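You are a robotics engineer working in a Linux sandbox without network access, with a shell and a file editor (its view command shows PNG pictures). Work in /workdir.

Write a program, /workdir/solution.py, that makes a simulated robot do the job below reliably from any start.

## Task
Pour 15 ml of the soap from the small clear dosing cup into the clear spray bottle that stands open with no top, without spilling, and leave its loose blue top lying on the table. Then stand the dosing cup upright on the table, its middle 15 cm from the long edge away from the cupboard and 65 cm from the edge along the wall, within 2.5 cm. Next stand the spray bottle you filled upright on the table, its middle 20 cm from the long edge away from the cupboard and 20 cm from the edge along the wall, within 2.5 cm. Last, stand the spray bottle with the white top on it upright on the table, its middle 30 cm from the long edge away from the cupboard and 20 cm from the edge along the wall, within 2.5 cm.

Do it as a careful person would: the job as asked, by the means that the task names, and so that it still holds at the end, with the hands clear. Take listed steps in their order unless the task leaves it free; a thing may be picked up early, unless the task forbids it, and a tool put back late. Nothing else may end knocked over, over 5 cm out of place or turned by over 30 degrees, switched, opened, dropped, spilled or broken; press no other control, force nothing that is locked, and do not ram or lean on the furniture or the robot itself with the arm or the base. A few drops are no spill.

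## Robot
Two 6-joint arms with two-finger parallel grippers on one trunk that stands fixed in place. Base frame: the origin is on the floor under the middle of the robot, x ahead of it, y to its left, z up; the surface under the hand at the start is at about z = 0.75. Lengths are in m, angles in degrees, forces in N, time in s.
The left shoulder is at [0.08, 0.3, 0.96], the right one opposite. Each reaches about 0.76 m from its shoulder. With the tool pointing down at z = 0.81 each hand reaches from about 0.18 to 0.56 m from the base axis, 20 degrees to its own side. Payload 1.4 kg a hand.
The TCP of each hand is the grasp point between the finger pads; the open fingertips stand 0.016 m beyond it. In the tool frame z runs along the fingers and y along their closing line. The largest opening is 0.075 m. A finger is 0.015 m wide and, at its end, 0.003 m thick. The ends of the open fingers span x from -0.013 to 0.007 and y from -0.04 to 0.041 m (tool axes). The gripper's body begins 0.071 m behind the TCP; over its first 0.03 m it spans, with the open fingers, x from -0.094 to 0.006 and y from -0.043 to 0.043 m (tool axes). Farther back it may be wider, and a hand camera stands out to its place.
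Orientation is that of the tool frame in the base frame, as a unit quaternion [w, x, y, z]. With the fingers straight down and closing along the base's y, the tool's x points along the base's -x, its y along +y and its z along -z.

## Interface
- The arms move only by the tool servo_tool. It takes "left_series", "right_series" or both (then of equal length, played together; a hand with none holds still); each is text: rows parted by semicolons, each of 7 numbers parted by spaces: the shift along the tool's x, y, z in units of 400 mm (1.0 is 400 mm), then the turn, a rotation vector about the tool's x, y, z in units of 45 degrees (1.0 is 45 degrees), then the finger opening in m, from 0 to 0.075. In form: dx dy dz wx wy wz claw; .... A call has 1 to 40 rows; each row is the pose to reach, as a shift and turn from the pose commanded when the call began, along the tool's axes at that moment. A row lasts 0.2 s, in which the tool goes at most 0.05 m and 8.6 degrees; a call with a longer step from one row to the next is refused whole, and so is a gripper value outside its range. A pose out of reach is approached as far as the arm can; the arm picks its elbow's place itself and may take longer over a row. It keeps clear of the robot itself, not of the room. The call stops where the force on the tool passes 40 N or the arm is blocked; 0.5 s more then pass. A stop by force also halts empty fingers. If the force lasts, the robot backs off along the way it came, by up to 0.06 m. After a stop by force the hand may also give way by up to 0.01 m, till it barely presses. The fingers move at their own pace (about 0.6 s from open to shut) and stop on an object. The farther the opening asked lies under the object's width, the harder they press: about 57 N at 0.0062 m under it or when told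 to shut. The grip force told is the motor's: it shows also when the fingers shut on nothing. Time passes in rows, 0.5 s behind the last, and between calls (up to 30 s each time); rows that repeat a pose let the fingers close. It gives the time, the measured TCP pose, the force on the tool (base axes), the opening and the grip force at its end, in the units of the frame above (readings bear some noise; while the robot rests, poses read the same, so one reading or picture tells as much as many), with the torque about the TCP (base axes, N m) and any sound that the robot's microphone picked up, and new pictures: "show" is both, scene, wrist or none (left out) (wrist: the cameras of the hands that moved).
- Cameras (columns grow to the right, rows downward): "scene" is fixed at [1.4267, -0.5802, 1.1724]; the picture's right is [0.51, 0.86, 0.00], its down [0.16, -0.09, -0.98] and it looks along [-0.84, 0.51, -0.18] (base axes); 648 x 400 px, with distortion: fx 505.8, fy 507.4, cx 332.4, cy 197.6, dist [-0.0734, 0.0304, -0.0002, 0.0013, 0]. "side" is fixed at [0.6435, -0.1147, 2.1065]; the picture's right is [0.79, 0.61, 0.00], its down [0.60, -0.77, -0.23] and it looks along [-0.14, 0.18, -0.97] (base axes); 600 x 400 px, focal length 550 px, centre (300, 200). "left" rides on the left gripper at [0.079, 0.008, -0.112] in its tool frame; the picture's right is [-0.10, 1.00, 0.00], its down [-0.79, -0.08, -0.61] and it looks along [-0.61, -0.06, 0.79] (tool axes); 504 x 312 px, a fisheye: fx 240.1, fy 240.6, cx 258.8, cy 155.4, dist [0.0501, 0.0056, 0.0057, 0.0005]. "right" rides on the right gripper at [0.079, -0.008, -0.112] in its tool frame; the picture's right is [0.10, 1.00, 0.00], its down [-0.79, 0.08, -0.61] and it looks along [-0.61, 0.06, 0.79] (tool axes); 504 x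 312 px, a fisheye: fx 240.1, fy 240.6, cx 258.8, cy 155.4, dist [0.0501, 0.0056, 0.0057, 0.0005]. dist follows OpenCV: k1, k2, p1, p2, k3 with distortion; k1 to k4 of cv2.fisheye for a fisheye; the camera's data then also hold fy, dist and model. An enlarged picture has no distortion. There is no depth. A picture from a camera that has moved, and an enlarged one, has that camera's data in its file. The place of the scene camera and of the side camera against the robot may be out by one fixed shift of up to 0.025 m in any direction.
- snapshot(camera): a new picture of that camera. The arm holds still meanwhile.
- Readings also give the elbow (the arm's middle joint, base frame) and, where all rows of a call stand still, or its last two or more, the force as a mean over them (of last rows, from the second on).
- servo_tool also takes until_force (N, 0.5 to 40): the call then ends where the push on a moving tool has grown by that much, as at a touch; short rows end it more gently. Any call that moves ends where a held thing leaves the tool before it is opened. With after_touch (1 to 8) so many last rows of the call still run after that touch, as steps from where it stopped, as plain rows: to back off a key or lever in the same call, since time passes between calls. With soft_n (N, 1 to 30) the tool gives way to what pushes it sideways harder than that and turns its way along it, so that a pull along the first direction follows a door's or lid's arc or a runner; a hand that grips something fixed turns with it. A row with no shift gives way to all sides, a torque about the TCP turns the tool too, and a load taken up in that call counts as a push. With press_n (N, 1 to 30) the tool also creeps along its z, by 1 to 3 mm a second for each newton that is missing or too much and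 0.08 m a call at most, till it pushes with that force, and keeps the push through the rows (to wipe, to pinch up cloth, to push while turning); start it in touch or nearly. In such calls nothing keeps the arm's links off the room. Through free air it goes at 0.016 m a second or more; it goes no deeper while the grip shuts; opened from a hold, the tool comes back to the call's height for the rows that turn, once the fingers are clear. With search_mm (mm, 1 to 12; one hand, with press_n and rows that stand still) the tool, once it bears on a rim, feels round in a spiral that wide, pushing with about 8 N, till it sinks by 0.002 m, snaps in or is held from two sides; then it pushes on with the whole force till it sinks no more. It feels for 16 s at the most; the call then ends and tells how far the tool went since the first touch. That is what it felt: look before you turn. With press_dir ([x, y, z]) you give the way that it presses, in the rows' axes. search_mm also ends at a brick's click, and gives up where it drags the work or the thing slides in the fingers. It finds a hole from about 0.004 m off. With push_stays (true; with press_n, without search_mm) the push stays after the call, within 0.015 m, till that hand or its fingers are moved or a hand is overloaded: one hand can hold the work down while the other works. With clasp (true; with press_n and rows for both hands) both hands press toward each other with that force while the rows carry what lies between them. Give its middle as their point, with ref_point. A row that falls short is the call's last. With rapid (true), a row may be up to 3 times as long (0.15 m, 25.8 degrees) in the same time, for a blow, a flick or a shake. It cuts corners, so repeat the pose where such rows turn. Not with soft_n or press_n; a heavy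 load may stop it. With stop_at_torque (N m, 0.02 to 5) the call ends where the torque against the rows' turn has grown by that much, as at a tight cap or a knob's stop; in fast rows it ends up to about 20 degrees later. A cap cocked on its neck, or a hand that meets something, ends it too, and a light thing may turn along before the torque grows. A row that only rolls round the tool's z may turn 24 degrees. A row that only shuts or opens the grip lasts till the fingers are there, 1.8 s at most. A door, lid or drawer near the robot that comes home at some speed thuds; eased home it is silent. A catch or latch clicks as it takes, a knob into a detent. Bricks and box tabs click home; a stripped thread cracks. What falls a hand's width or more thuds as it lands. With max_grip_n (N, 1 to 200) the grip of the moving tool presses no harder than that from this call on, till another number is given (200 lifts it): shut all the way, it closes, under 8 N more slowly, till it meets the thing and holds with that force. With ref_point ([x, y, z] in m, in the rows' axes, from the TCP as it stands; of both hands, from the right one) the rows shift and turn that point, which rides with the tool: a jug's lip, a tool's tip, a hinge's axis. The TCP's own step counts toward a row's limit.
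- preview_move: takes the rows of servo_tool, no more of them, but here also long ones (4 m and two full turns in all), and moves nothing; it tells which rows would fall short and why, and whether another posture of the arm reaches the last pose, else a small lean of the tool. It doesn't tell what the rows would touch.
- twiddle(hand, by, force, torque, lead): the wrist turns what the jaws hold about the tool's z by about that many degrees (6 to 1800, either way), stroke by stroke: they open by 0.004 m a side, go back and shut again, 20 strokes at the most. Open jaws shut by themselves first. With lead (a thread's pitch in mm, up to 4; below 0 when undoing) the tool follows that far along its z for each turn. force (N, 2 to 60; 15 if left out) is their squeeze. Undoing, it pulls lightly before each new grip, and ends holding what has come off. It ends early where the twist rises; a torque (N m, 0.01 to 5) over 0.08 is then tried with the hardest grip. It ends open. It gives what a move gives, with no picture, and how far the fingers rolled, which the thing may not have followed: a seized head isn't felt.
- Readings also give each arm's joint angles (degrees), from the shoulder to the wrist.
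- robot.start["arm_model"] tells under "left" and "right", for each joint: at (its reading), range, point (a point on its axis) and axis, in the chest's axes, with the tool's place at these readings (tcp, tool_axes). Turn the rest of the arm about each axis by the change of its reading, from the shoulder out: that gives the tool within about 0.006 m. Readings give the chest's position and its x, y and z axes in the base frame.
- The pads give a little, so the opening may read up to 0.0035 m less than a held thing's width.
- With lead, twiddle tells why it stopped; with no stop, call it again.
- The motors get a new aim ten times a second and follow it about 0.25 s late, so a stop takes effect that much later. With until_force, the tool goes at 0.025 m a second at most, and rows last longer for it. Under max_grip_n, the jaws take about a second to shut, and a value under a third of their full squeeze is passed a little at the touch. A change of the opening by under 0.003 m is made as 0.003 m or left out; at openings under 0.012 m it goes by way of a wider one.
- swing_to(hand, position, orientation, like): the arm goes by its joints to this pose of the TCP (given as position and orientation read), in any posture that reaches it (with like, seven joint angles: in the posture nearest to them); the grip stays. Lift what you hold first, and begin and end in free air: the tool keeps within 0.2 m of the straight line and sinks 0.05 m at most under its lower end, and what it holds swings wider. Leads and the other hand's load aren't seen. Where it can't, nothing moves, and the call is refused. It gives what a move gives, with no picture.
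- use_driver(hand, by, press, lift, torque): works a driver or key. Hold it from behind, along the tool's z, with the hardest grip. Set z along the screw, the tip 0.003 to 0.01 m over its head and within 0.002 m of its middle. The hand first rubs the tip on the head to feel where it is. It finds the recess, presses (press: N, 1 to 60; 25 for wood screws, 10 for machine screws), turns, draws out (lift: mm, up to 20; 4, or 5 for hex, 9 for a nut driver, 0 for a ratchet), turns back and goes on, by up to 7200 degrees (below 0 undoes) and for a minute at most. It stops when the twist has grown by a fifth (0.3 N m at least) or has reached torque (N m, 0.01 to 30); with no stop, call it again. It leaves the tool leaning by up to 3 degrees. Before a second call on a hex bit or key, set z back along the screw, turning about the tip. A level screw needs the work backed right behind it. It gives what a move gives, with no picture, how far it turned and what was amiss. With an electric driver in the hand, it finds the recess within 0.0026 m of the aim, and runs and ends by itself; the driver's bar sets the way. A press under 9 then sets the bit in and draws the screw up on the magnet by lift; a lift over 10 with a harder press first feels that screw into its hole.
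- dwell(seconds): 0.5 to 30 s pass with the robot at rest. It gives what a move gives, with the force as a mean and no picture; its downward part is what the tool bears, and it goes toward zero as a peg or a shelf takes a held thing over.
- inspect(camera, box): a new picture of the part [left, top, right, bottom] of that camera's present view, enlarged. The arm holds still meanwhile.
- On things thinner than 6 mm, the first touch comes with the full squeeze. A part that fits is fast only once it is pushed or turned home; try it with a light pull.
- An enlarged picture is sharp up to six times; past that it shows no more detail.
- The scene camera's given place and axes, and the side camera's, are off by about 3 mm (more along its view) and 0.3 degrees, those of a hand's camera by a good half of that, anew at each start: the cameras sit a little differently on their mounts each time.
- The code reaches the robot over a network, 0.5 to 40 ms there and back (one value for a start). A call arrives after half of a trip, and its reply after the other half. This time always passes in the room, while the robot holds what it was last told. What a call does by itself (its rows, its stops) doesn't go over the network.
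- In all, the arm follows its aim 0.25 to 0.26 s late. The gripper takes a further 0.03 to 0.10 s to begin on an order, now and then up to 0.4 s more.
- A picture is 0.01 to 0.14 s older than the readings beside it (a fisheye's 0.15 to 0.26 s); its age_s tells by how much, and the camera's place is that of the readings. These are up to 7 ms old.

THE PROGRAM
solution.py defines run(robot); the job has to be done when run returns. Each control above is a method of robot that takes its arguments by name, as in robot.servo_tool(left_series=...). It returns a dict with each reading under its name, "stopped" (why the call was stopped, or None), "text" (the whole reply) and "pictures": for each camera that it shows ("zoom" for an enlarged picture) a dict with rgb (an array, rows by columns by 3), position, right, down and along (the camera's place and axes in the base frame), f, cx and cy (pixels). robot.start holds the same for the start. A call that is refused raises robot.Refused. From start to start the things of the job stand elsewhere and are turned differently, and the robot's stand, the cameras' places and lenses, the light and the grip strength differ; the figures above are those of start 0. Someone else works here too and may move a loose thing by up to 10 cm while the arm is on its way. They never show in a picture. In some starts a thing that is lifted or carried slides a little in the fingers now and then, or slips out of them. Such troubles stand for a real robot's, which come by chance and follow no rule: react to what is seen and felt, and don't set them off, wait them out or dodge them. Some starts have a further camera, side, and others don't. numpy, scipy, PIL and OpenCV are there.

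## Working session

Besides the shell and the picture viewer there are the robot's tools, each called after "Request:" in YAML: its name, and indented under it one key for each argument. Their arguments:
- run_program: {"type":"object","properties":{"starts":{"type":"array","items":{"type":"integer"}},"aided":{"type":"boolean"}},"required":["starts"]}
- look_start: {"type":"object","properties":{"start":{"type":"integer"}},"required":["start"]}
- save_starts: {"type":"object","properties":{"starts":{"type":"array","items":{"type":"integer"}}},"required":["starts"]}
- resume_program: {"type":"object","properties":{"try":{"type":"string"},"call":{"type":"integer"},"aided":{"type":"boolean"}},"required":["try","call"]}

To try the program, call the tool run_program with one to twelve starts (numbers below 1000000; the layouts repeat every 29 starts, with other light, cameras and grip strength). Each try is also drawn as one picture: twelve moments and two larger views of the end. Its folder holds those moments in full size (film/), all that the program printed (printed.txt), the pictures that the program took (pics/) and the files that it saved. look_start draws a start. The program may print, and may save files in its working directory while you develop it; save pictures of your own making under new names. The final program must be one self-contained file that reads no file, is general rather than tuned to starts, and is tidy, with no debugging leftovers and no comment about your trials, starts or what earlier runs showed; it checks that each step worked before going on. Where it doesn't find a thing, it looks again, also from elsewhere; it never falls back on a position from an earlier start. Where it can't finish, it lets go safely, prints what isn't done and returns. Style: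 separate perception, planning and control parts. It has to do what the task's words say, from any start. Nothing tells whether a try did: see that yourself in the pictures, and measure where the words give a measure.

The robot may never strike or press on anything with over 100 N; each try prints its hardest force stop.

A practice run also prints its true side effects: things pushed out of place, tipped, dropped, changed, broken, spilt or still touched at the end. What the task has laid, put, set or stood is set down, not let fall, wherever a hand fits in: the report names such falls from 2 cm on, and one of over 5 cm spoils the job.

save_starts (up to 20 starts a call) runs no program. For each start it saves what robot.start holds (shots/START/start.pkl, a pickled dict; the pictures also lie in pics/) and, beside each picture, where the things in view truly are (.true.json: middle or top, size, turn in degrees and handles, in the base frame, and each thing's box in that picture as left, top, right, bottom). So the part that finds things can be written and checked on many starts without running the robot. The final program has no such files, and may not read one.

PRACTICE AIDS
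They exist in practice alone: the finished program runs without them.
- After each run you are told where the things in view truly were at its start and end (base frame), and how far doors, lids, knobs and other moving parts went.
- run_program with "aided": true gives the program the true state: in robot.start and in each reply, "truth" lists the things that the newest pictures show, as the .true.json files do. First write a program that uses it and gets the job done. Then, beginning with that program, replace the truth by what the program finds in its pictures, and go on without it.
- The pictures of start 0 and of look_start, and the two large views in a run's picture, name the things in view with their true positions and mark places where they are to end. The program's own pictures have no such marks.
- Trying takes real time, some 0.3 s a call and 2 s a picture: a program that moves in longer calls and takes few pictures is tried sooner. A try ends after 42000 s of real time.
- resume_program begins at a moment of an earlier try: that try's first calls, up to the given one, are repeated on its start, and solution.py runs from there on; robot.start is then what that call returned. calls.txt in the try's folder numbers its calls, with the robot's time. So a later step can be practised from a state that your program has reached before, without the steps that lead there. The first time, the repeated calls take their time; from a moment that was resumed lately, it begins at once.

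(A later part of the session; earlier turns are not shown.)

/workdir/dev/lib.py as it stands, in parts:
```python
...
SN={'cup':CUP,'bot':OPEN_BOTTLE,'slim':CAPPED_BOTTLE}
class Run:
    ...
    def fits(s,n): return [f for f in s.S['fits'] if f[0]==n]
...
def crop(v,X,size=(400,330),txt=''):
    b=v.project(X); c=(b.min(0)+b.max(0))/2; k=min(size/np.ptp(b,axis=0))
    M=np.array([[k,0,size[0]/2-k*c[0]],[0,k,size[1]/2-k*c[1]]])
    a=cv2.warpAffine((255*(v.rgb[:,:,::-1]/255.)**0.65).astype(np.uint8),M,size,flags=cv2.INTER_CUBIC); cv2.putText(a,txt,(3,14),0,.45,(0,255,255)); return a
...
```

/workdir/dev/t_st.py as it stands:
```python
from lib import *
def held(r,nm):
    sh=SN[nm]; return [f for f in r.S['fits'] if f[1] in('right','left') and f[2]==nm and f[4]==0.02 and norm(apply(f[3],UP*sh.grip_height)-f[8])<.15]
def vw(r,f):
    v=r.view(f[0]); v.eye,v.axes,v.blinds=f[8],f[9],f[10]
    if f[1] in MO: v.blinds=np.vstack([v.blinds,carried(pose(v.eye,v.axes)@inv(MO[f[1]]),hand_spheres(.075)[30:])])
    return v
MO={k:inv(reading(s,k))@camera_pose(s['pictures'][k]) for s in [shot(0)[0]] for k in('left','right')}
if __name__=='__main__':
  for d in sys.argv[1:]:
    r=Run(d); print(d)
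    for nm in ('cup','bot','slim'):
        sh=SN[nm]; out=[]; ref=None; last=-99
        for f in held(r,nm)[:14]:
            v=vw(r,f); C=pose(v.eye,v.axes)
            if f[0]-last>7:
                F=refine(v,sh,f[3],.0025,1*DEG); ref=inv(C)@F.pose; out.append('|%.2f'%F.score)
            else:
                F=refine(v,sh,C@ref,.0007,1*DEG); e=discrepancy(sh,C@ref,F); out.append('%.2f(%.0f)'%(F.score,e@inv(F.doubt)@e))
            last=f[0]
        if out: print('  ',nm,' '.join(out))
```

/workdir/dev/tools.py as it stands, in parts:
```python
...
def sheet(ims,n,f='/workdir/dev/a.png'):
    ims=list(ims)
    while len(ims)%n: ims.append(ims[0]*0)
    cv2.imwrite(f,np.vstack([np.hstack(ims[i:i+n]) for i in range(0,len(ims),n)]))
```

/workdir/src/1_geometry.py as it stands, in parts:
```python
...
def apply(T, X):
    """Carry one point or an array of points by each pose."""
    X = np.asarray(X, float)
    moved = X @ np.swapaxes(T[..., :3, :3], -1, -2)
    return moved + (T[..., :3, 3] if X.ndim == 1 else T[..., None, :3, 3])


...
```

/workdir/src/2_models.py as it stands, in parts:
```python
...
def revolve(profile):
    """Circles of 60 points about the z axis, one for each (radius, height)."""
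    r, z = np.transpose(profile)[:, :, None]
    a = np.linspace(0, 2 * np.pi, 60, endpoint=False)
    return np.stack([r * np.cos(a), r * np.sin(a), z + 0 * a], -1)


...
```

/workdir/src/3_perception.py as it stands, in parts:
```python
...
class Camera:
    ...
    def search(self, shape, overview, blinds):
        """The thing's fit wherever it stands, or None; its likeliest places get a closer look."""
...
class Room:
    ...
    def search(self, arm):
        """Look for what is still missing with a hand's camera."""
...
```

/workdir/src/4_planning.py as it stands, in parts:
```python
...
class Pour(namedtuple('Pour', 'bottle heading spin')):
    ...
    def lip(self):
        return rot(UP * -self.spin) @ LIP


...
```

Request:
run_program:
  starts: [0,9,20,14,21,5,247,1,2,3]
  aided: true

```text
start 0: the program ran to its end; ended at 294 s after 329 calls; force stops 0; side effects: none; picture: runs/021_start0/film.png
truly, at the start (base frame, m): dosing cup middle [0.666, -0.089, 0.774], turned 141.0 degrees; tall spray bottle middle [0.491, 0.129, 0.803], turned 5.0 degrees; table top top [0.75, -0.125, 0.75], turned 0.0 degrees; slim spray bottle middle [0.55, 0.17, 0.795], turned 0.0 degrees; white spray button middle [0.55, 0.17, 0.859], slid to -0.0 (shut 0.0, open 0.005); spray hood middle [0.55, 0.17, 0.856], turned 0.0 degrees; spray top middle [0.55, 0.17, 0.803], turned 0.0 degrees; jar lid middle [0.64, -0.3, 0.779], turned 0.0 degrees; travel jar middle [0.64, -0.3, 0.766], turned 0.0 degrees; bottle cap middle [0.65, -0.43, 0.831], turned -85.0 degrees; medium travel bottle middle [0.65, -0.43, 0.793], turned -85.0 degrees; spray top middle [0.7, 0.182, 0.762], turned 0.0 degrees; bottle cap middle [0.74, -0.435, 0.831], turned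 -95.0 degrees; blue spray button middle [0.7, 0.119, 0.762], slid to -0.0 (shut 0.0, open 0.005); medium travel bottle middle [0.74, -0.435, 0.793], turned -95.0 degrees; sponge middle [0.77, -0.3, 0.766]
truly, at the end (base frame, m): dosing cup middle [0.438, -0.15, 0.774], turned 115.0 degrees; tall spray bottle middle [0.486, 0.301, 0.803], turned 29.0 degrees; table top top [0.75, -0.125, 0.75], turned 0.0 degrees; slim spray bottle middle [0.584, 0.296, 0.795], turned 38.0 degrees; white spray button middle [0.584, 0.296, 0.859], slid to -0.0 (shut 0.0, open 0.005); spray hood middle [0.584, 0.296, 0.856], turned 38.0 degrees; spray top middle [0.584, 0.296, 0.803], turned 38.0 degrees; jar lid middle [0.64, -0.3, 0.779], turned 0.0 degrees; travel jar middle [0.64, -0.3, 0.766], turned 0.0 degrees; bottle cap middle [0.65, -0.43, 0.831], turned -85.0 degrees; medium travel bottle middle [0.65, -0.43, 0.793], turned -85.0 degrees
truly, parts that move: white spray button slides from 0 (shut) to 5 (open) mm: -0 at the start, -0 to -0 on the way, -0 at the end; blue spray button slides from 0 (shut) to 5 (open) mm: -0 at the start, -0 to -0 on the way, -0 at the end; pump swivel turns from 0 (shut) to 360 (open) degrees: 0 at the start, 0 to 0 on the way, 0 at the end; soap pump slides from 0 (shut) to 11 (open) mm: -0 at the start, -0 to -0 on the way, -0 at the end
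Done.
pictures 242 real 1718 cpu 101 []

start 9: the program ran to its end; ended at 232 s after 259 calls; force stops 0; side effects: none; picture: runs/021_start9/film.png
truly, at the start (base frame, m): dosing cup middle [0.686, -0.122, 0.774], turned 6.0 degrees; tall spray bottle middle [0.579, -0.065, 0.803], turned -20.0 degrees; table top top [0.75, -0.175, 0.75], turned 0.0 degrees; slim spray bottle middle [0.55, 0.12, 0.795], turned 0.0 degrees; white spray button middle [0.55, 0.12, 0.859], slid to -0.0 (shut 0.0, open 0.005); spray hood middle [0.55, 0.12, 0.856], turned 0.0 degrees; spray top middle [0.55, 0.12, 0.803], turned 0.0 degrees; jar lid middle [0.64, -0.35, 0.779], turned 0.0 degrees; travel jar middle [0.64, -0.35, 0.766], turned 0.0 degrees; bottle cap middle [0.65, -0.48, 0.831], turned -85.0 degrees; medium travel bottle middle [0.65, -0.48, 0.793], turned -85.0 degrees; spray top middle [0.7, 0.132, 0.762], turned 0.0 degrees; bottle cap middle [0.74, -0.485, 0.831], turned -95.0 degrees; sponge middle [0.77, -0.35, 0.766]; medium travel bottle middle [0.74, -0.485, 0.793], turned -95.0 degrees; blue spray button middle [0.7, 0.069, 0.762], slid to -0.0 (shut 0.0, open 0.005)
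truly, at the end (base frame, m): dosing cup middle [0.439, -0.2, 0.774], turned 13.0 degrees; tall spray bottle middle [0.489, 0.247, 0.803], turned 4.0 degrees; table top top [0.75, -0.175, 0.75], turned 0.0 degrees; slim spray bottle middle [0.589, 0.248, 0.795], turned 38.0 degrees; white spray button middle [0.589, 0.248, 0.859], slid to -0.0 (shut 0.0, open 0.005); spray hood middle [0.589, 0.248, 0.856], turned 38.0 degrees; spray top middle [0.589, 0.248, 0.803], turned 38.0 degrees; jar lid middle [0.64, -0.35, 0.779], turned 0.0 degrees; travel jar middle [0.64, -0.35, 0.766], turned 0.0 degrees; bottle cap middle [0.65, -0.48, 0.831], turned -85.0 degrees; medium travel bottle middle [0.65, -0.48, 0.793], turned -85.0 degrees
truly, parts that move: white spray button slides from 0 (shut) to 5 (open) mm: -0 at the start, -0 to -0 on the way, -0 at the end; blue spray button slides from 0 (shut) to 5 (open) mm: -0 at the start, -0 to -0 on the way, -0 at the end; pump swivel turns from 0 (shut) to 360 (open) degrees: 0 at the start, 0 to 0 on the way, 0 at the end; soap pump slides from 0 (shut) to 11 (open) mm: -0 at the start, -0 to -0 on the way, -0 at the end
Done.
pictures 193 real 1637 cpu 77 []

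start 20: the program ran to its end; ended at 368 s after 432 calls; force stops 0; side effects: none; picture: runs/021_start20/film.png
truly, at the start (base frame, m): dosing cup middle [0.702, -0.106, 0.774], turned 179.0 degrees; tall spray bottle middle [0.435, 0.0, 0.803], turned -6.0 degrees; table top top [0.85, -0.175, 0.75], turned 0.0 degrees; slim spray bottle middle [0.65, 0.12, 0.795], turned 0.0 degrees; white spray button middle [0.65, 0.12, 0.859], slid to -0.0 (shut 0.0, open 0.005); spray hood middle [0.65, 0.12, 0.856], turned 0.0 degrees; spray top middle [0.65, 0.12, 0.803], turned 0.0 degrees; jar lid middle [0.74, -0.35, 0.779], turned 0.0 degrees; travel jar middle [0.74, -0.35, 0.766], turned 0.0 degrees; bottle cap middle [0.75, -0.48, 0.831], turned -85.0 degrees; medium travel bottle middle [0.75, -0.48, 0.793], turned -85.0 degrees
truly, at the end (base frame, m): dosing cup middle [0.538, -0.194, 0.774], turned -174.0 degrees; tall spray bottle middle [0.587, 0.247, 0.803], turned 32.0 degrees; table top top [0.85, -0.175, 0.75], turned 0.0 degrees; slim spray bottle middle [0.685, 0.249, 0.795], turned -2.0 degrees; white spray button middle [0.685, 0.249, 0.859], slid to -0.0 (shut 0.0, open 0.005); spray hood middle [0.685, 0.249, 0.856], turned -2.0 degrees; spray top middle [0.685, 0.249, 0.803], turned -2.0 degrees
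truly, parts that move: white spray button slides from 0 (shut) to 5 (open) mm: -0 at the start, -0 to -0 on the way, -0 at the end; blue spray button slides from 0 (shut) to 5 (open) mm: -0 at the start, -0 to -0 on the way, -0 at the end; pump swivel turns from 0 (shut) to 360 (open) degrees: 0 at the start, 0 to 0 on the way, 0 at the end; soap pump slides from 0 (shut) to 11 (open) mm: -0 at the start, -0 to -0 on the way, -0 at the end
Starting over: the left arm is held back.
Starting over: the left arm is held back.
Done.
pictures 324 real 1768 cpu 129 [' 353.8 SLIPPED']

start 14: the program ran to its end; ended at 230 s after 244 calls; force stops 0; side effects: none; picture: runs/021_start14/film.png
truly, at the start (base frame, m): dosing cup middle [0.648, -0.154, 0.774], turned -131.0 degrees; tall spray bottle middle [0.573, -0.052, 0.803], turned -13.0 degrees; table top top [0.75, -0.175, 0.75], turned 0.0 degrees; slim spray bottle middle [0.55, 0.12, 0.795], turned 0.0 degrees; white spray button middle [0.55, 0.12, 0.859], slid to -0.0 (shut 0.0, open 0.005); spray hood middle [0.55, 0.12, 0.856], turned 0.0 degrees; spray top middle [0.55, 0.12, 0.803], turned 0.0 degrees; jar lid middle [0.64, -0.35, 0.779], turned 0.0 degrees; travel jar middle [0.64, -0.35, 0.766], turned 0.0 degrees; bottle cap middle [0.65, -0.48, 0.831], turned -85.0 degrees; medium travel bottle middle [0.65, -0.48, 0.793], turned -85.0 degrees; spray top middle [0.7, 0.132, 0.762], turned 0.0 degrees; bottle cap middle [0.74, -0.485, 0.831], turned -95.0 degrees; sponge middle [0.77, -0.35, 0.766]; medium travel bottle middle [0.74, -0.485, 0.793], turned -95.0 degrees; blue spray button middle [0.7, 0.069, 0.762], slid to -0.0 (shut 0.0, open 0.005)
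truly, at the end (base frame, m): dosing cup middle [0.438, -0.196, 0.774], turned -97.0 degrees; tall spray bottle middle [0.494, 0.254, 0.803], turned 25.0 degrees; table top top [0.75, -0.175, 0.75], turned 0.0 degrees; slim spray bottle middle [0.586, 0.253, 0.795], turned -2.0 degrees; white spray button middle [0.586, 0.253, 0.859], slid to -0.0 (shut 0.0, open 0.005); spray hood middle [0.586, 0.253, 0.856], turned -2.0 degrees; spray top middle [0.586, 0.253, 0.803], turned -2.0 degrees; jar lid middle [0.64, -0.35, 0.779], turned 0.0 degrees; travel jar middle [0.64, -0.35, 0.766], turned 0.0 degrees; bottle cap middle [0.65, -0.48, 0.831], turned -85.0 degrees; medium travel bottle middle [0.65, -0.48, 0.793], turned -85.0 degrees; spray top middle [0.7, 0.132, 0.762], turned 0.0 degrees
truly, parts that move: white spray button slides from 0 (shut) to 5 (open) mm: -0 at the start, -0 to -0 on the way, -0 at the end; blue spray button slides from 0 (shut) to 5 (open) mm: -0 at the start, -0 to -0 on the way, -0 at the end; pump swivel turns from 0 (shut) to 360 (open) degrees: 0 at the start, 0 to 0 on the way, 0 at the end; soap pump slides from 0 (shut) to 11 (open) mm: -0 at the start, -0 to -0 on the way, -0 at the end
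Done.
pictures 175 real 1639 cpu 73 []

start 21: the program ran to its end; ended at 301 s after 351 calls; force stops 0; side effects: none; picture: runs/021_start21/film.png
truly, at the start (base frame, m): dosing cup middle [0.372, -0.091, 0.774], turned 8.0 degrees; tall spray bottle middle [0.537, 0.057, 0.803], turned 149.0 degrees; table top top [0.7, -0.175, 0.75], turned 0.0 degrees; slim spray bottle middle [0.5, 0.12, 0.795], turned 0.0 degrees; white spray button middle [0.5, 0.12, 0.859], slid to -0.0 (shut 0.0, open 0.005); spray hood middle [0.5, 0.12, 0.856], turned 0.0 degrees; spray top middle [0.5, 0.12, 0.803], turned 0.0 degrees; jar lid middle [0.59, -0.35, 0.779], turned 0.0 degrees; travel jar middle [0.59, -0.35, 0.766], turned 0.0 degrees; bottle cap middle [0.6, -0.48, 0.831], turned -85.0 degrees; medium travel bottle middle [0.6, -0.48, 0.793], turned -85.0 degrees; spray top middle [0.65, 0.132, 0.762], turned 0.0 degrees; sponge middle [0.72, -0.35, 0.766]; bottle cap middle [0.69, -0.485, 0.831], turned -95.0 degrees; medium travel bottle middle [0.69, -0.485, 0.793], turned -95.0 degrees; blue spray button middle [0.65, 0.069, 0.762], slid to -0.0 (shut 0.0, open 0.005)
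truly, at the end (base frame, m): dosing cup middle [0.388, -0.196, 0.774], turned -4.0 degrees; tall spray bottle middle [0.44, 0.251, 0.803], turned 133.0 degrees; table top top [0.7, -0.175, 0.75], turned 0.0 degrees; slim spray bottle middle [0.537, 0.251, 0.795], turned 0.0 degrees; white spray button middle [0.537, 0.251, 0.859], slid to -0.0 (shut 0.0, open 0.005); spray hood middle [0.537, 0.251, 0.856], turned 0.0 degrees; spray top middle [0.537, 0.251, 0.803], turned 0.0 degrees; jar lid middle [0.59, -0.35, 0.779], turned 0.0 degrees; travel jar middle [0.59, -0.35, 0.766], turned 0.0 degrees; bottle cap middle [0.6, -0.48, 0.831], turned -85.0 degrees; medium travel bottle middle [0.6, -0.48, 0.793], turned -85.0 degrees; spray top middle [0.65, 0.132, 0.762], turned 0.0 degrees; blue spray button middle [0.65, 0.069, 0.762], slid to -0.0 (shut 0.0, open 0.005); bottle cap middle [0.69, -0.485, 0.831], turned -95.0 degrees
truly, parts that move: white spray button slides from 0 (shut) to 5 (open) mm: -0 at the start, -0 to -0 on the way, -0 at the end; blue spray button slides from 0 (shut) to 5 (open) mm: -0 at the start, -0 to -0 on the way, -0 at the end; pump swivel turns from 0 (shut) to 360 (open) degrees: 0 at the start, 0 to 0 on the way, 0 at the end; soap pump slides from 0 (shut) to 11 (open) mm: -0 at the start, -0 to -0 on the way, -0 at the end
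Starting over: the dosing cup is not where it was.
Starting over: the dosing cup is not where it was.
Done.
pictures 276 real 1676 cpu 120 [' 136.5 SLIPPED']

start 5: the program ran to its end; ended at 368 s after 422 calls; force stops 0; side effects: none; picture: runs/021_start5/film.png
truly, at the start (base frame, m): dosing cup middle [0.603, -0.117, 0.774], turned -65.0 degrees; tall spray bottle middle [0.568, 0.057, 0.803], turned -78.0 degrees; table top top [0.75, -0.175, 0.75], turned 0.0 degrees; slim spray bottle middle [0.55, 0.12, 0.795], turned 0.0 degrees; white spray button middle [0.55, 0.12, 0.859], slid to -0.0 (shut 0.0, open 0.005); spray hood middle [0.55, 0.12, 0.856], turned 0.0 degrees; spray top middle [0.55, 0.12, 0.803], turned 0.0 degrees; jar lid middle [0.64, -0.35, 0.779], turned 0.0 degrees; travel jar middle [0.64, -0.35, 0.766], turned 0.0 degrees; bottle cap middle [0.65, -0.48, 0.831], turned -85.0 degrees; medium travel bottle middle [0.65, -0.48, 0.793], turned -85.0 degrees; spray top middle [0.7, 0.132, 0.762], turned 0.0 degrees; bottle cap middle [0.74, -0.485, 0.831], turned -95.0 degrees; sponge middle [0.77, -0.35, 0.766]; medium travel bottle middle [0.74, -0.485, 0.793], turned -95.0 degrees; blue spray button middle [0.7, 0.069, 0.762], slid to -0.0 (shut 0.0, open 0.005)
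truly, at the end (base frame, m): dosing cup middle [0.441, -0.198, 0.774], turned -102.0 degrees; tall spray bottle middle [0.546, 0.001, 0.803], turned -117.0 degrees; table top top [0.75, -0.175, 0.75], turned 0.0 degrees; slim spray bottle middle [0.55, 0.12, 0.795], turned 0.0 degrees; white spray button middle [0.55, 0.12, 0.859], slid to -0.0 (shut 0.0, open 0.005); spray hood middle [0.55, 0.12, 0.856], turned 0.0 degrees; spray top middle [0.55, 0.12, 0.803], turned 0.0 degrees; spray top middle [0.7, 0.132, 0.762], turned 0.0 degrees; blue spray button middle [0.7, 0.069, 0.762], slid to -0.0 (shut 0.0, open 0.005); jar lid middle [0.64, -0.35, 0.779], turned 0.0 degrees; travel jar middle [0.64, -0.35, 0.766], turned 0.0 degrees; bottle cap middle [0.65, -0.48, 0.831], turned -85.0 degrees
truly, parts that move: white spray button slides from 0 (shut) to 5 (open) mm: -0 at the start, -0 to -0 on the way, -0 at the end; blue spray button slides from 0 (shut) to 5 (open) mm: -0 at the start, -0 to -0 on the way, -0 at the end; pump swivel turns from 0 (shut) to 360 (open) degrees: 0 at the start, 0 to 0 on the way, 0 at the end; soap pump slides from 0 (shut) to 11 (open) mm: -0 at the start, -0 to -0 on the way, -0 at the end
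Starting over: the open spray bottle is not where it was.
Starting over: the open spray bottle is not where it was.
Starting over: the open spray bottle is not where it was.
Starting over: the open spray bottle is not where it was.
Starting over: the open spray bottle is not where it was.
Starting over: the open spray bottle is not where it was.
Not done: standing the open spray bottle at its place; standing the spray bottle with the white top at its place
pictures 338 real 1871 cpu 171 [' 116.8 SLIPPED']

start 247: the program ran to its end; ended at 230 s after 244 calls; force stops 0; side effects: none; picture: runs/021_start247/film.png
truly, at the start (base frame, m): dosing cup middle [0.498, -0.065, 0.774], turned -98.0 degrees; tall spray bottle middle [0.386, -0.097, 0.803], turned -148.0 degrees; table top top [0.75, -0.175, 0.75], turned 0.0 degrees; slim spray bottle middle [0.55, 0.12, 0.795], turned 0.0 degrees; white spray button middle [0.55, 0.12, 0.859], slid to -0.0 (shut 0.0, open 0.005); spray hood middle [0.55, 0.12, 0.856], turned 0.0 degrees; spray top middle [0.55, 0.12, 0.803], turned 0.0 degrees; jar lid middle [0.64, -0.35, 0.779], turned 0.0 degrees; travel jar middle [0.64, -0.35, 0.766], turned 0.0 degrees; bottle cap middle [0.65, -0.48, 0.831], turned -85.0 degrees; medium travel bottle middle [0.65, -0.48, 0.793], turned -85.0 degrees; spray top middle [0.7, 0.132, 0.762], turned 0.0 degrees; bottle cap middle [0.74, -0.485, 0.831], turned -95.0 degrees; sponge middle [0.77, -0.35, 0.766]; medium travel bottle middle [0.74, -0.485, 0.793], turned -95.0 degrees; blue spray button middle [0.7, 0.069, 0.762], slid to -0.0 (shut 0.0, open 0.005)
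truly, at the end (base frame, m): dosing cup middle [0.434, -0.198, 0.774], turned -150.0 degrees; tall spray bottle middle [0.487, 0.25, 0.803], turned -116.0 degrees; table top top [0.75, -0.175, 0.75], turned 0.0 degrees; slim spray bottle middle [0.586, 0.249, 0.795], turned -1.0 degrees; white spray button middle [0.586, 0.249, 0.859], slid to -0.0 (shut 0.0, open 0.005); spray hood middle [0.586, 0.249, 0.856], turned -1.0 degrees; spray top middle [0.586, 0.249, 0.803], turned -1.0 degrees; jar lid middle [0.64, -0.35, 0.779], turned 0.0 degrees; travel jar middle [0.64, -0.35, 0.766], turned 0.0 degrees; bottle cap middle [0.65, -0.48, 0.831], turned -85.0 degrees
truly, parts that move: white spray button slides from 0 (shut) to 5 (open) mm: -0 at the start, -0 to -0 on the way, -0 at the end; blue spray button slides from 0 (shut) to 5 (open) mm: -0 at the start, -0 to -0 on the way, -0 at the end; pump swivel turns from 0 (shut) to 360 (open) degrees: 0 at the start, 0 to 0 on the way, 0 at the end; soap pump slides from 0 (shut) to 11 (open) mm: -0 at the start, -0 to -0 on the way, -0 at the end
Done.
pictures 178 real 1553 cpu 80 []

start 1: the program ran to its end; ended at 234 s after 255 calls; force stops 0; side effects: none; picture: runs/021_start1/film.png
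truly, at the start (base frame, m): dosing cup middle [0.554, -0.041, 0.774], turned -36.0 degrees; tall spray bottle middle [0.392, 0.096, 0.803], turned 92.0 degrees; table top top [0.75, -0.175, 0.75], turned 0.0 degrees; slim spray bottle middle [0.55, 0.12, 0.795], turned 0.0 degrees; white spray button middle [0.55, 0.12, 0.859], slid to -0.0 (shut 0.0, open 0.005); spray hood middle [0.55, 0.12, 0.856], turned 0.0 degrees; spray top middle [0.55, 0.12, 0.803], turned 0.0 degrees; jar lid middle [0.64, -0.35, 0.779], turned 0.0 degrees; travel jar middle [0.64, -0.35, 0.766], turned 0.0 degrees; bottle cap middle [0.65, -0.48, 0.831], turned -85.0 degrees; medium travel bottle middle [0.65, -0.48, 0.793], turned -85.0 degrees; spray top middle [0.7, 0.132, 0.762], turned 0.0 degrees; bottle cap middle [0.74, -0.485, 0.831], turned -95.0 degrees; sponge middle [0.77, -0.35, 0.766]; blue spray button middle [0.7, 0.069, 0.762], slid to -0.0 (shut 0.0, open 0.005); medium travel bottle middle [0.74, -0.485, 0.793], turned -95.0 degrees
truly, at the end (base frame, m): dosing cup middle [0.436, -0.197, 0.774], turned -73.0 degrees; tall spray bottle middle [0.486, 0.253, 0.803], turned 163.0 degrees; table top top [0.75, -0.175, 0.75], turned 0.0 degrees; slim spray bottle middle [0.586, 0.248, 0.795], turned 0.0 degrees; white spray button middle [0.586, 0.248, 0.859], slid to -0.0 (shut 0.0, open 0.005); spray hood middle [0.586, 0.248, 0.856], turned 0.0 degrees; spray top middle [0.586, 0.248, 0.803], turned 0.0 degrees; jar lid middle [0.64, -0.35, 0.779], turned 0.0 degrees; travel jar middle [0.64, -0.35, 0.766], turned 0.0 degrees; bottle cap middle [0.65, -0.48, 0.831], turned -85.0 degrees; spray top middle [0.7, 0.132, 0.762], turned 0.0 degrees; medium travel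 bottle middle [0.65, -0.48, 0.793], turned -85.0 degrees
truly, parts that move: white spray button slides from 0 (shut) to 5 (open) mm: -0 at the start, -0 to -0 on the way, -0 at the end; blue spray button slides from 0 (shut) to 5 (open) mm: -0 at the start, -0 to -0 on the way, -0 at the end; pump swivel turns from 0 (shut) to 360 (open) degrees: 0 at the start, 0 to 0 on the way, 0 at the end; soap pump slides from 0 (shut) to 11 (open) mm: -0 at the start, -0 to -0 on the way, -0 at the end
Done.
pictures 189 real 1578 cpu 80 ['  76.6 SLIPPED', ' 106.6 SLIPPED']

start 2: the program ran to its end; ended at 274 s after 308 calls; force stops 0; side effects: none; picture: runs/021_start2/film.png
truly, at the start (base frame, m): dosing cup middle [0.593, -0.046, 0.774], turned 85.0 degrees; tall spray bottle middle [0.582, 0.026, 0.803], turned 96.0 degrees; table top top [0.8, -0.125, 0.75], turned 0.0 degrees; slim spray bottle middle [0.6, 0.17, 0.795], turned 0.0 degrees; white spray button middle [0.6, 0.17, 0.859], slid to -0.0 (shut 0.0, open 0.005); spray hood middle [0.6, 0.17, 0.856], turned 0.0 degrees; spray top middle [0.6, 0.17, 0.803], turned 0.0 degrees; jar lid middle [0.69, -0.3, 0.779], turned 0.0 degrees; travel jar middle [0.69, -0.3, 0.766], turned 0.0 degrees; bottle cap middle [0.7, -0.43, 0.831], turned -85.0 degrees; medium travel bottle middle [0.7, -0.43, 0.793], turned -85.0 degrees; spray top middle [0.75, 0.182, 0.762], turned 0.0 degrees; blue spray button middle [0.75, 0.119, 0.762], slid to -0.0 (shut 0.0, open 0.005); bottle cap middle [0.79, -0.435, 0.831], turned -95.0 degrees; medium travel bottle middle [0.79, -0.435, 0.793], turned -95.0 degrees; sponge middle [0.82, -0.3, 0.766]
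truly, at the end (base frame, m): dosing cup middle [0.488, -0.142, 0.774], turned 72.0 degrees; tall spray bottle middle [0.536, 0.307, 0.803], turned 143.0 degrees; table top top [0.8, -0.125, 0.75], turned 0.0 degrees; slim spray bottle middle [0.636, 0.304, 0.795], turned -9.0 degrees; white spray button middle [0.636, 0.304, 0.859], slid to -0.0 (shut 0.0, open 0.005); spray hood middle [0.636, 0.304, 0.856], turned -9.0 degrees; spray top middle [0.636, 0.304, 0.803], turned -9.0 degrees; jar lid middle [0.69, -0.3, 0.779], turned 0.0 degrees; travel jar middle [0.69, -0.3, 0.766], turned 0.0 degrees
truly, parts that move: white spray button slides from 0 (shut) to 5 (open) mm: -0 at the start, -0 to -0 on the way, -0 at the end; blue spray button slides from 0 (shut) to 5 (open) mm: -0 at the start, -0 to -0 on the way, -0 at the end; soap pump slides from 0 (shut) to 11 (open) mm: -0 at the start, -0 to -0 on the way, -0 at the end; pump swivel turns from 0 (shut) to 360 (open) degrees: 0 at the start, 0 to 0 on the way, 0 at the end
Done.
pictures 227 real 1646 cpu 97 []

start 3: the program ran to its end; ended at 227 s after 259 calls; force stops 0; side effects: none; picture: runs/021_start3/film.png
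truly, at the start (base frame, m): dosing cup middle [0.575, -0.212, 0.774], turned -147.0 degrees; tall spray bottle middle [0.453, 0.02, 0.803], turned -23.0 degrees; table top top [0.7, -0.175, 0.75], turned 0.0 degrees; slim spray bottle middle [0.5, 0.12, 0.795], turned 0.0 degrees; white spray button middle [0.5, 0.12, 0.859], slid to -0.0 (shut 0.0, open 0.005); spray hood middle [0.5, 0.12, 0.856], turned 0.0 degrees; spray top middle [0.5, 0.12, 0.803], turned 0.0 degrees; jar lid middle [0.59, -0.35, 0.779], turned 0.0 degrees; travel jar middle [0.59, -0.35, 0.766], turned 0.0 degrees; bottle cap middle [0.6, -0.48, 0.831], turned -85.0 degrees; medium travel bottle middle [0.6, -0.48, 0.793], turned -85.0 degrees; spray top middle [0.65, 0.132, 0.762], turned 0.0 degrees; sponge middle [0.72, -0.35, 0.766]; bottle cap middle [0.69, -0.485, 0.831], turned -95.0 degrees; medium travel bottle middle [0.69, -0.485, 0.793], turned -95.0 degrees; blue spray button middle [0.65, 0.069, 0.762], slid to -0.0 (shut 0.0, open 0.005)
truly, at the end (base frame, m): dosing cup middle [0.389, -0.199, 0.774], turned 177.0 degrees; tall spray bottle middle [0.439, 0.244, 0.803], turned 33.0 degrees; table top top [0.7, -0.175, 0.75], turned 0.0 degrees; slim spray bottle middle [0.536, 0.244, 0.795], turned 47.0 degrees; white spray button middle [0.536, 0.244, 0.859], slid to -0.0 (shut 0.0, open 0.005); spray hood middle [0.536, 0.244, 0.856], turned 47.0 degrees; spray top middle [0.536, 0.244, 0.803], turned 47.0 degrees; jar lid middle [0.59, -0.35, 0.779], turned 0.0 degrees; travel jar middle [0.59, -0.35, 0.766], turned 0.0 degrees; bottle cap middle [0.6, -0.48, 0.831], turned -85.0 degrees; spray top middle [0.65, 0.132, 0.762], turned 0.0 degrees; medium travel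 bottle middle [0.6, -0.48, 0.793], turned -85.0 degrees; blue spray button middle [0.65, 0.069, 0.762], slid to -0.0 (shut 0.0, open 0.005)
truly, parts that move: white spray button slides from 0 (shut) to 5 (open) mm: -0 at the start, -0 to -0 on the way, -0 at the end; blue spray button slides from 0 (shut) to 5 (open) mm: -0 at the start, -0 to -0 on the way, -0 at the end; pump swivel turns from 0 (shut) to 360 (open) degrees: 0 at the start, 0 to 0 on the way, 0 at the end; soap pump slides from 0 (shut) to 11 (open) mm: -0 at the start, -0 to -0 on the way, -0 at the end
Done.
pictures 196 real 1499 cpu 81 []
```

```bash
cd /workdir; cat > dev/sum.py <<'E'
"""sum.py RUNPREFIX : pour summary per try"""
import sys,glob,re,numpy as np
for d in sorted(glob.glob('/workdir/runs/%s*'%sys.argv[1])):
    L=open(d+'/trace.txt').read().split('\n'); out=[]; soap=[]; lip=[]; te=[]
    def flush():
        global soap
        if soap: out.append('['+' '.join(soap)+']'); soap=[]
    W=[]
    for l in L:
        m=re.search(r'soap (\w+) (\w+) ([\d.]+)',l)
        if m: soap.append(('' if soap and last==m[1] else m[1][0]+':')+'%.1f'%float(m[3])); last=m[1]
        if 'WATCH' in l:
            v=[float(x) for x in re.findall(r'-?\d+\.?\d*',l)]
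            W.append('%.0f%s=%s'%(v[4],'/%.0f'%v[9] if len(v)>9 else '',','.join(soap)[2:])); soap=[]
            if v[1]>0 and len(v)>9 and v[9]>57: lip.append(v[6:9])
        if 'TAKE' in l or 'PUT' in l or 'TROUBLE' in l:
            out+=W[-4:]; W=[]; flush()
            if 'TROUBLE' in l: out.append('!')
    flush(); lip=np.array(lip)
    print(d.split('start')[1],' '.join(out),*(('lip',lip.min(0),lip.max(0)) if len(lip) else ()))
E
python3 dev/sum.py 021
```

```text
0 [c:21.2 21.5 20.9 b:0.0 0.0 0.0] 72/72=8.9,6.3 76/76=9.0,6.3 80/80=9.0,6.3 81/81=8.9,6.3 [c:0.0 1.9 1.6 b:9.8 8.8 5.4] lip [ 3.5 -1.   8. ] [ 5.7  1.8 12. ]
1 [c:21.2 21.2 8.3 b:0.0 0.0 0.0] 73/72=8.0,6.9 76/76=11.5,10.1 78/79=11.4,10.1 80/81=15.2,13.9 [c:2.3 2.4 b:16.6 17.1 15.6] lip [ 3.9 -0.4  8. ] [ 6.1  1.1 13.6]
14 [c:21.2 21.5 44.4 b:0.0 0.0 0.0] 68/67=4.3 72/71=8.7 76/74=0.0 80/79=15.0 [c:5.0 5.4 b:15.5 17.1 15.2] lip [ 5.2 -3.2 10.1] [ 6.6 -1.8 14.6]
2 [c:21.2 21.5 20.7 b:0.0 0.0 0.0] 68/68=5.9,3.3 72/73=10.0,6.7 76/77=13.9,12.1 77/78=14.5,12.9 [c:5.7 5.7 b:15.0 16.0 14.8] lip [ 3.2 -1.   8.2] [ 5.6  1.1 12.3]
20 [c:21.4 21.4 21.2 b:0.0 0.0 0.0] 72/72=9.1,8.3 75/76=13.1,12.8 76/77=13.2,12.8 78/79=13.9,13.3 [c:5.3 4.8 1.2 b:15.2 15.2 15.1] ! ! lip [ 4.  -2.4  7.8] [ 6.   1.1 12.7]
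21 [c:21.1 21.5 21.8 b:0.0 0.0 31.6] ! [c:21.2 21.4 21.9 b:0.0 0.0 0.0] ! [c:21.1 21.5 21.8 b:0.0 0.0 0.0] 68/68=3.3,4.0 72/72=7.7,7.8 76/76=9.8,10.6 78/78=15.5,13.7 [c:4.9 5.7 b:15.1 16.2 15.8] lip [ 4.6 -0.7  9.1] [ 6.6  2.2 14.6]
247 [c:21.4 21.5 0.0 b:0.0 0.0 0.0] 72/72=6.6 77/76=11.7 78/77=12.8 79/79=13.6 [c:5.2 b:16.0 15.6 16.9] lip [ 5.3 -1.9  8.2] [ 7.   0.8 14.3]
3 [c:20.9 21.2 b:0.0 0.0 0.0] 68/67=3.4,3.8 72/72=8.3,8.3 76/76=10.0,10.2 78/78=14.3,14.4 [c:2.7 b:15.8 16.0 18.3] lip [4.8 0.3 9. ] [ 8.6  1.7 12.5]
5 [c:21.2 21.5 42.1 b:0.0 0.0] 67/69=5.3 72/74=8.9 76/77=9.5 78/79=14.5 [c:4.7 b:16.0 17.1] ! ! ! ! ! ! lip [ 2.6 -3.   9.2] [ 6.2  0.8 17.7]
9 [c:21.4 21.5 47.9 b:0.0 0.0] 68/68=4.6,0.0 72/72=8.8,10.0 75/75=13.1,13.5 76/76=13.3,13.8 [c:6.7 b:14.3 14.3 15.2] lip [ 4.6 -3.6  8.5] [ 6.5  0.1 14. ]
```

```bash
cd /workdir/dev && cat > t_soap.py <<'E'
from t_st import *
import re
def soaps(r):
    out=[]; stage=0
    for l in open(r.d+'/trace.txt'):
        m=re.search(r'#(\d+) ',l)
        if m: n=int(m[1])
        if 'WATCH' in l: stage=1
        if 'PUT' in l and stage: stage=2
        m=re.search(r'soap (\w+) (\w+) ([\d.]+)',l)
        if m: out.append((n,m[1],m[2],float(m[3]),stage))
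    return out
def pic(r,s,size=(190,230)):
    f=r.fits(s[0])[-1]; v=vw(r,f); sh=SN[s[1]]
    return crop(v,apply(f[6],revolve([(.026,0),(.026,.05)]).reshape(-1,3)),size,'%s %s %.1f'%(r.d.split('start')[1],s[2],s[3]))
if __name__=='__main__':
    ims=[]
    for d,sel in (('1',lambda s:s[1:3]==('cup','right')),('14',lambda s:s[1:3]==('cup','right')),('247',lambda s:s[1:3]==('cup','right')),('9',lambda s:s[1:3]==('cup','right')),('21',lambda s:s[3]>30),('0',lambda s:s[4]==2),('3',lambda s:s[4]==2 and s[1]=='cup'),('1',lambda s:s[4]==2 and s[1]=='cup'),('20',lambda s:s[4]==2 and s[1]=='cup' and s[2]!='scene')):
        r=Run('021*t'+d); ims+=[pic(r,s) for s in soaps(r) if sel(s)]
    sheet(ims,8)
E
python3 t_soap.py
```

```text
(no output)
```

View /workdir/dev/a.png

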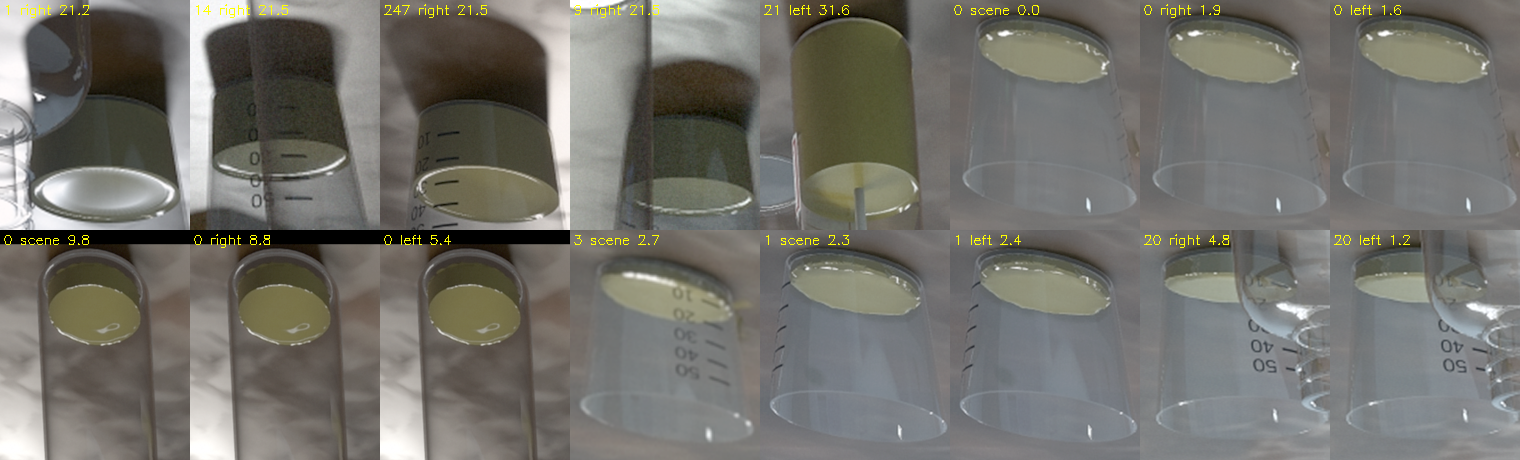

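```bash
cd /workdir && ls . src dev runs | head -100 && wc -l src/*
```

```text
.:
dev
pics
runs
shots
solution.py
src
start0

dev:
a.png
base.py
build.sh
e1.py
e2.py
e3.py
e4.py
e5.py
e6.py
exp.py
fake.py
fits.pkl
lib.py
m_left.png
m_right.png
m_scene.png
m_side.png
show.py
src_013
src_old
sum.py
t.py
t2.py
t_cal.py
t_dep.py
t_edge.py
t_fit.py
t_hold.py
t_l2.py
t_lag.py
t_lvl.py
t_marks.py
t_mouth.py
t_plan.py
t_post.py
t_sc.py
t_sl.py
t_soap.py
t_st.py
t_st2.py
t_survey.py
t_tab.py
t_tint.py
tools.py
trace.py
vis.py

runs:
003_start1
004_start1
005_start16
006_start12
006_start24
006_start3
006_start35
006_start4
006_start8
007_start24
008_start24
009_start24
010_start16
011_start16
011_start24
011_start3
012_start0
012_start15
012_start16
012_start21
012_start5
012_start9
013_start0
013_start15
013_start16
013_start20
013_start5
013_start9
015_start102
015_start131
015_start15
015_start160
015_start189
015_start247
015_start44
015_start73
016_start20
017_start20
018_start20
019_start20
020_start20
  116 src/1_geometry.py
  172 src/2_models.py
  433 src/3_perception.py
  236 src/4_planning.py
  355 src/5_control.py
   93 src/6_job.py
 1405 total
```

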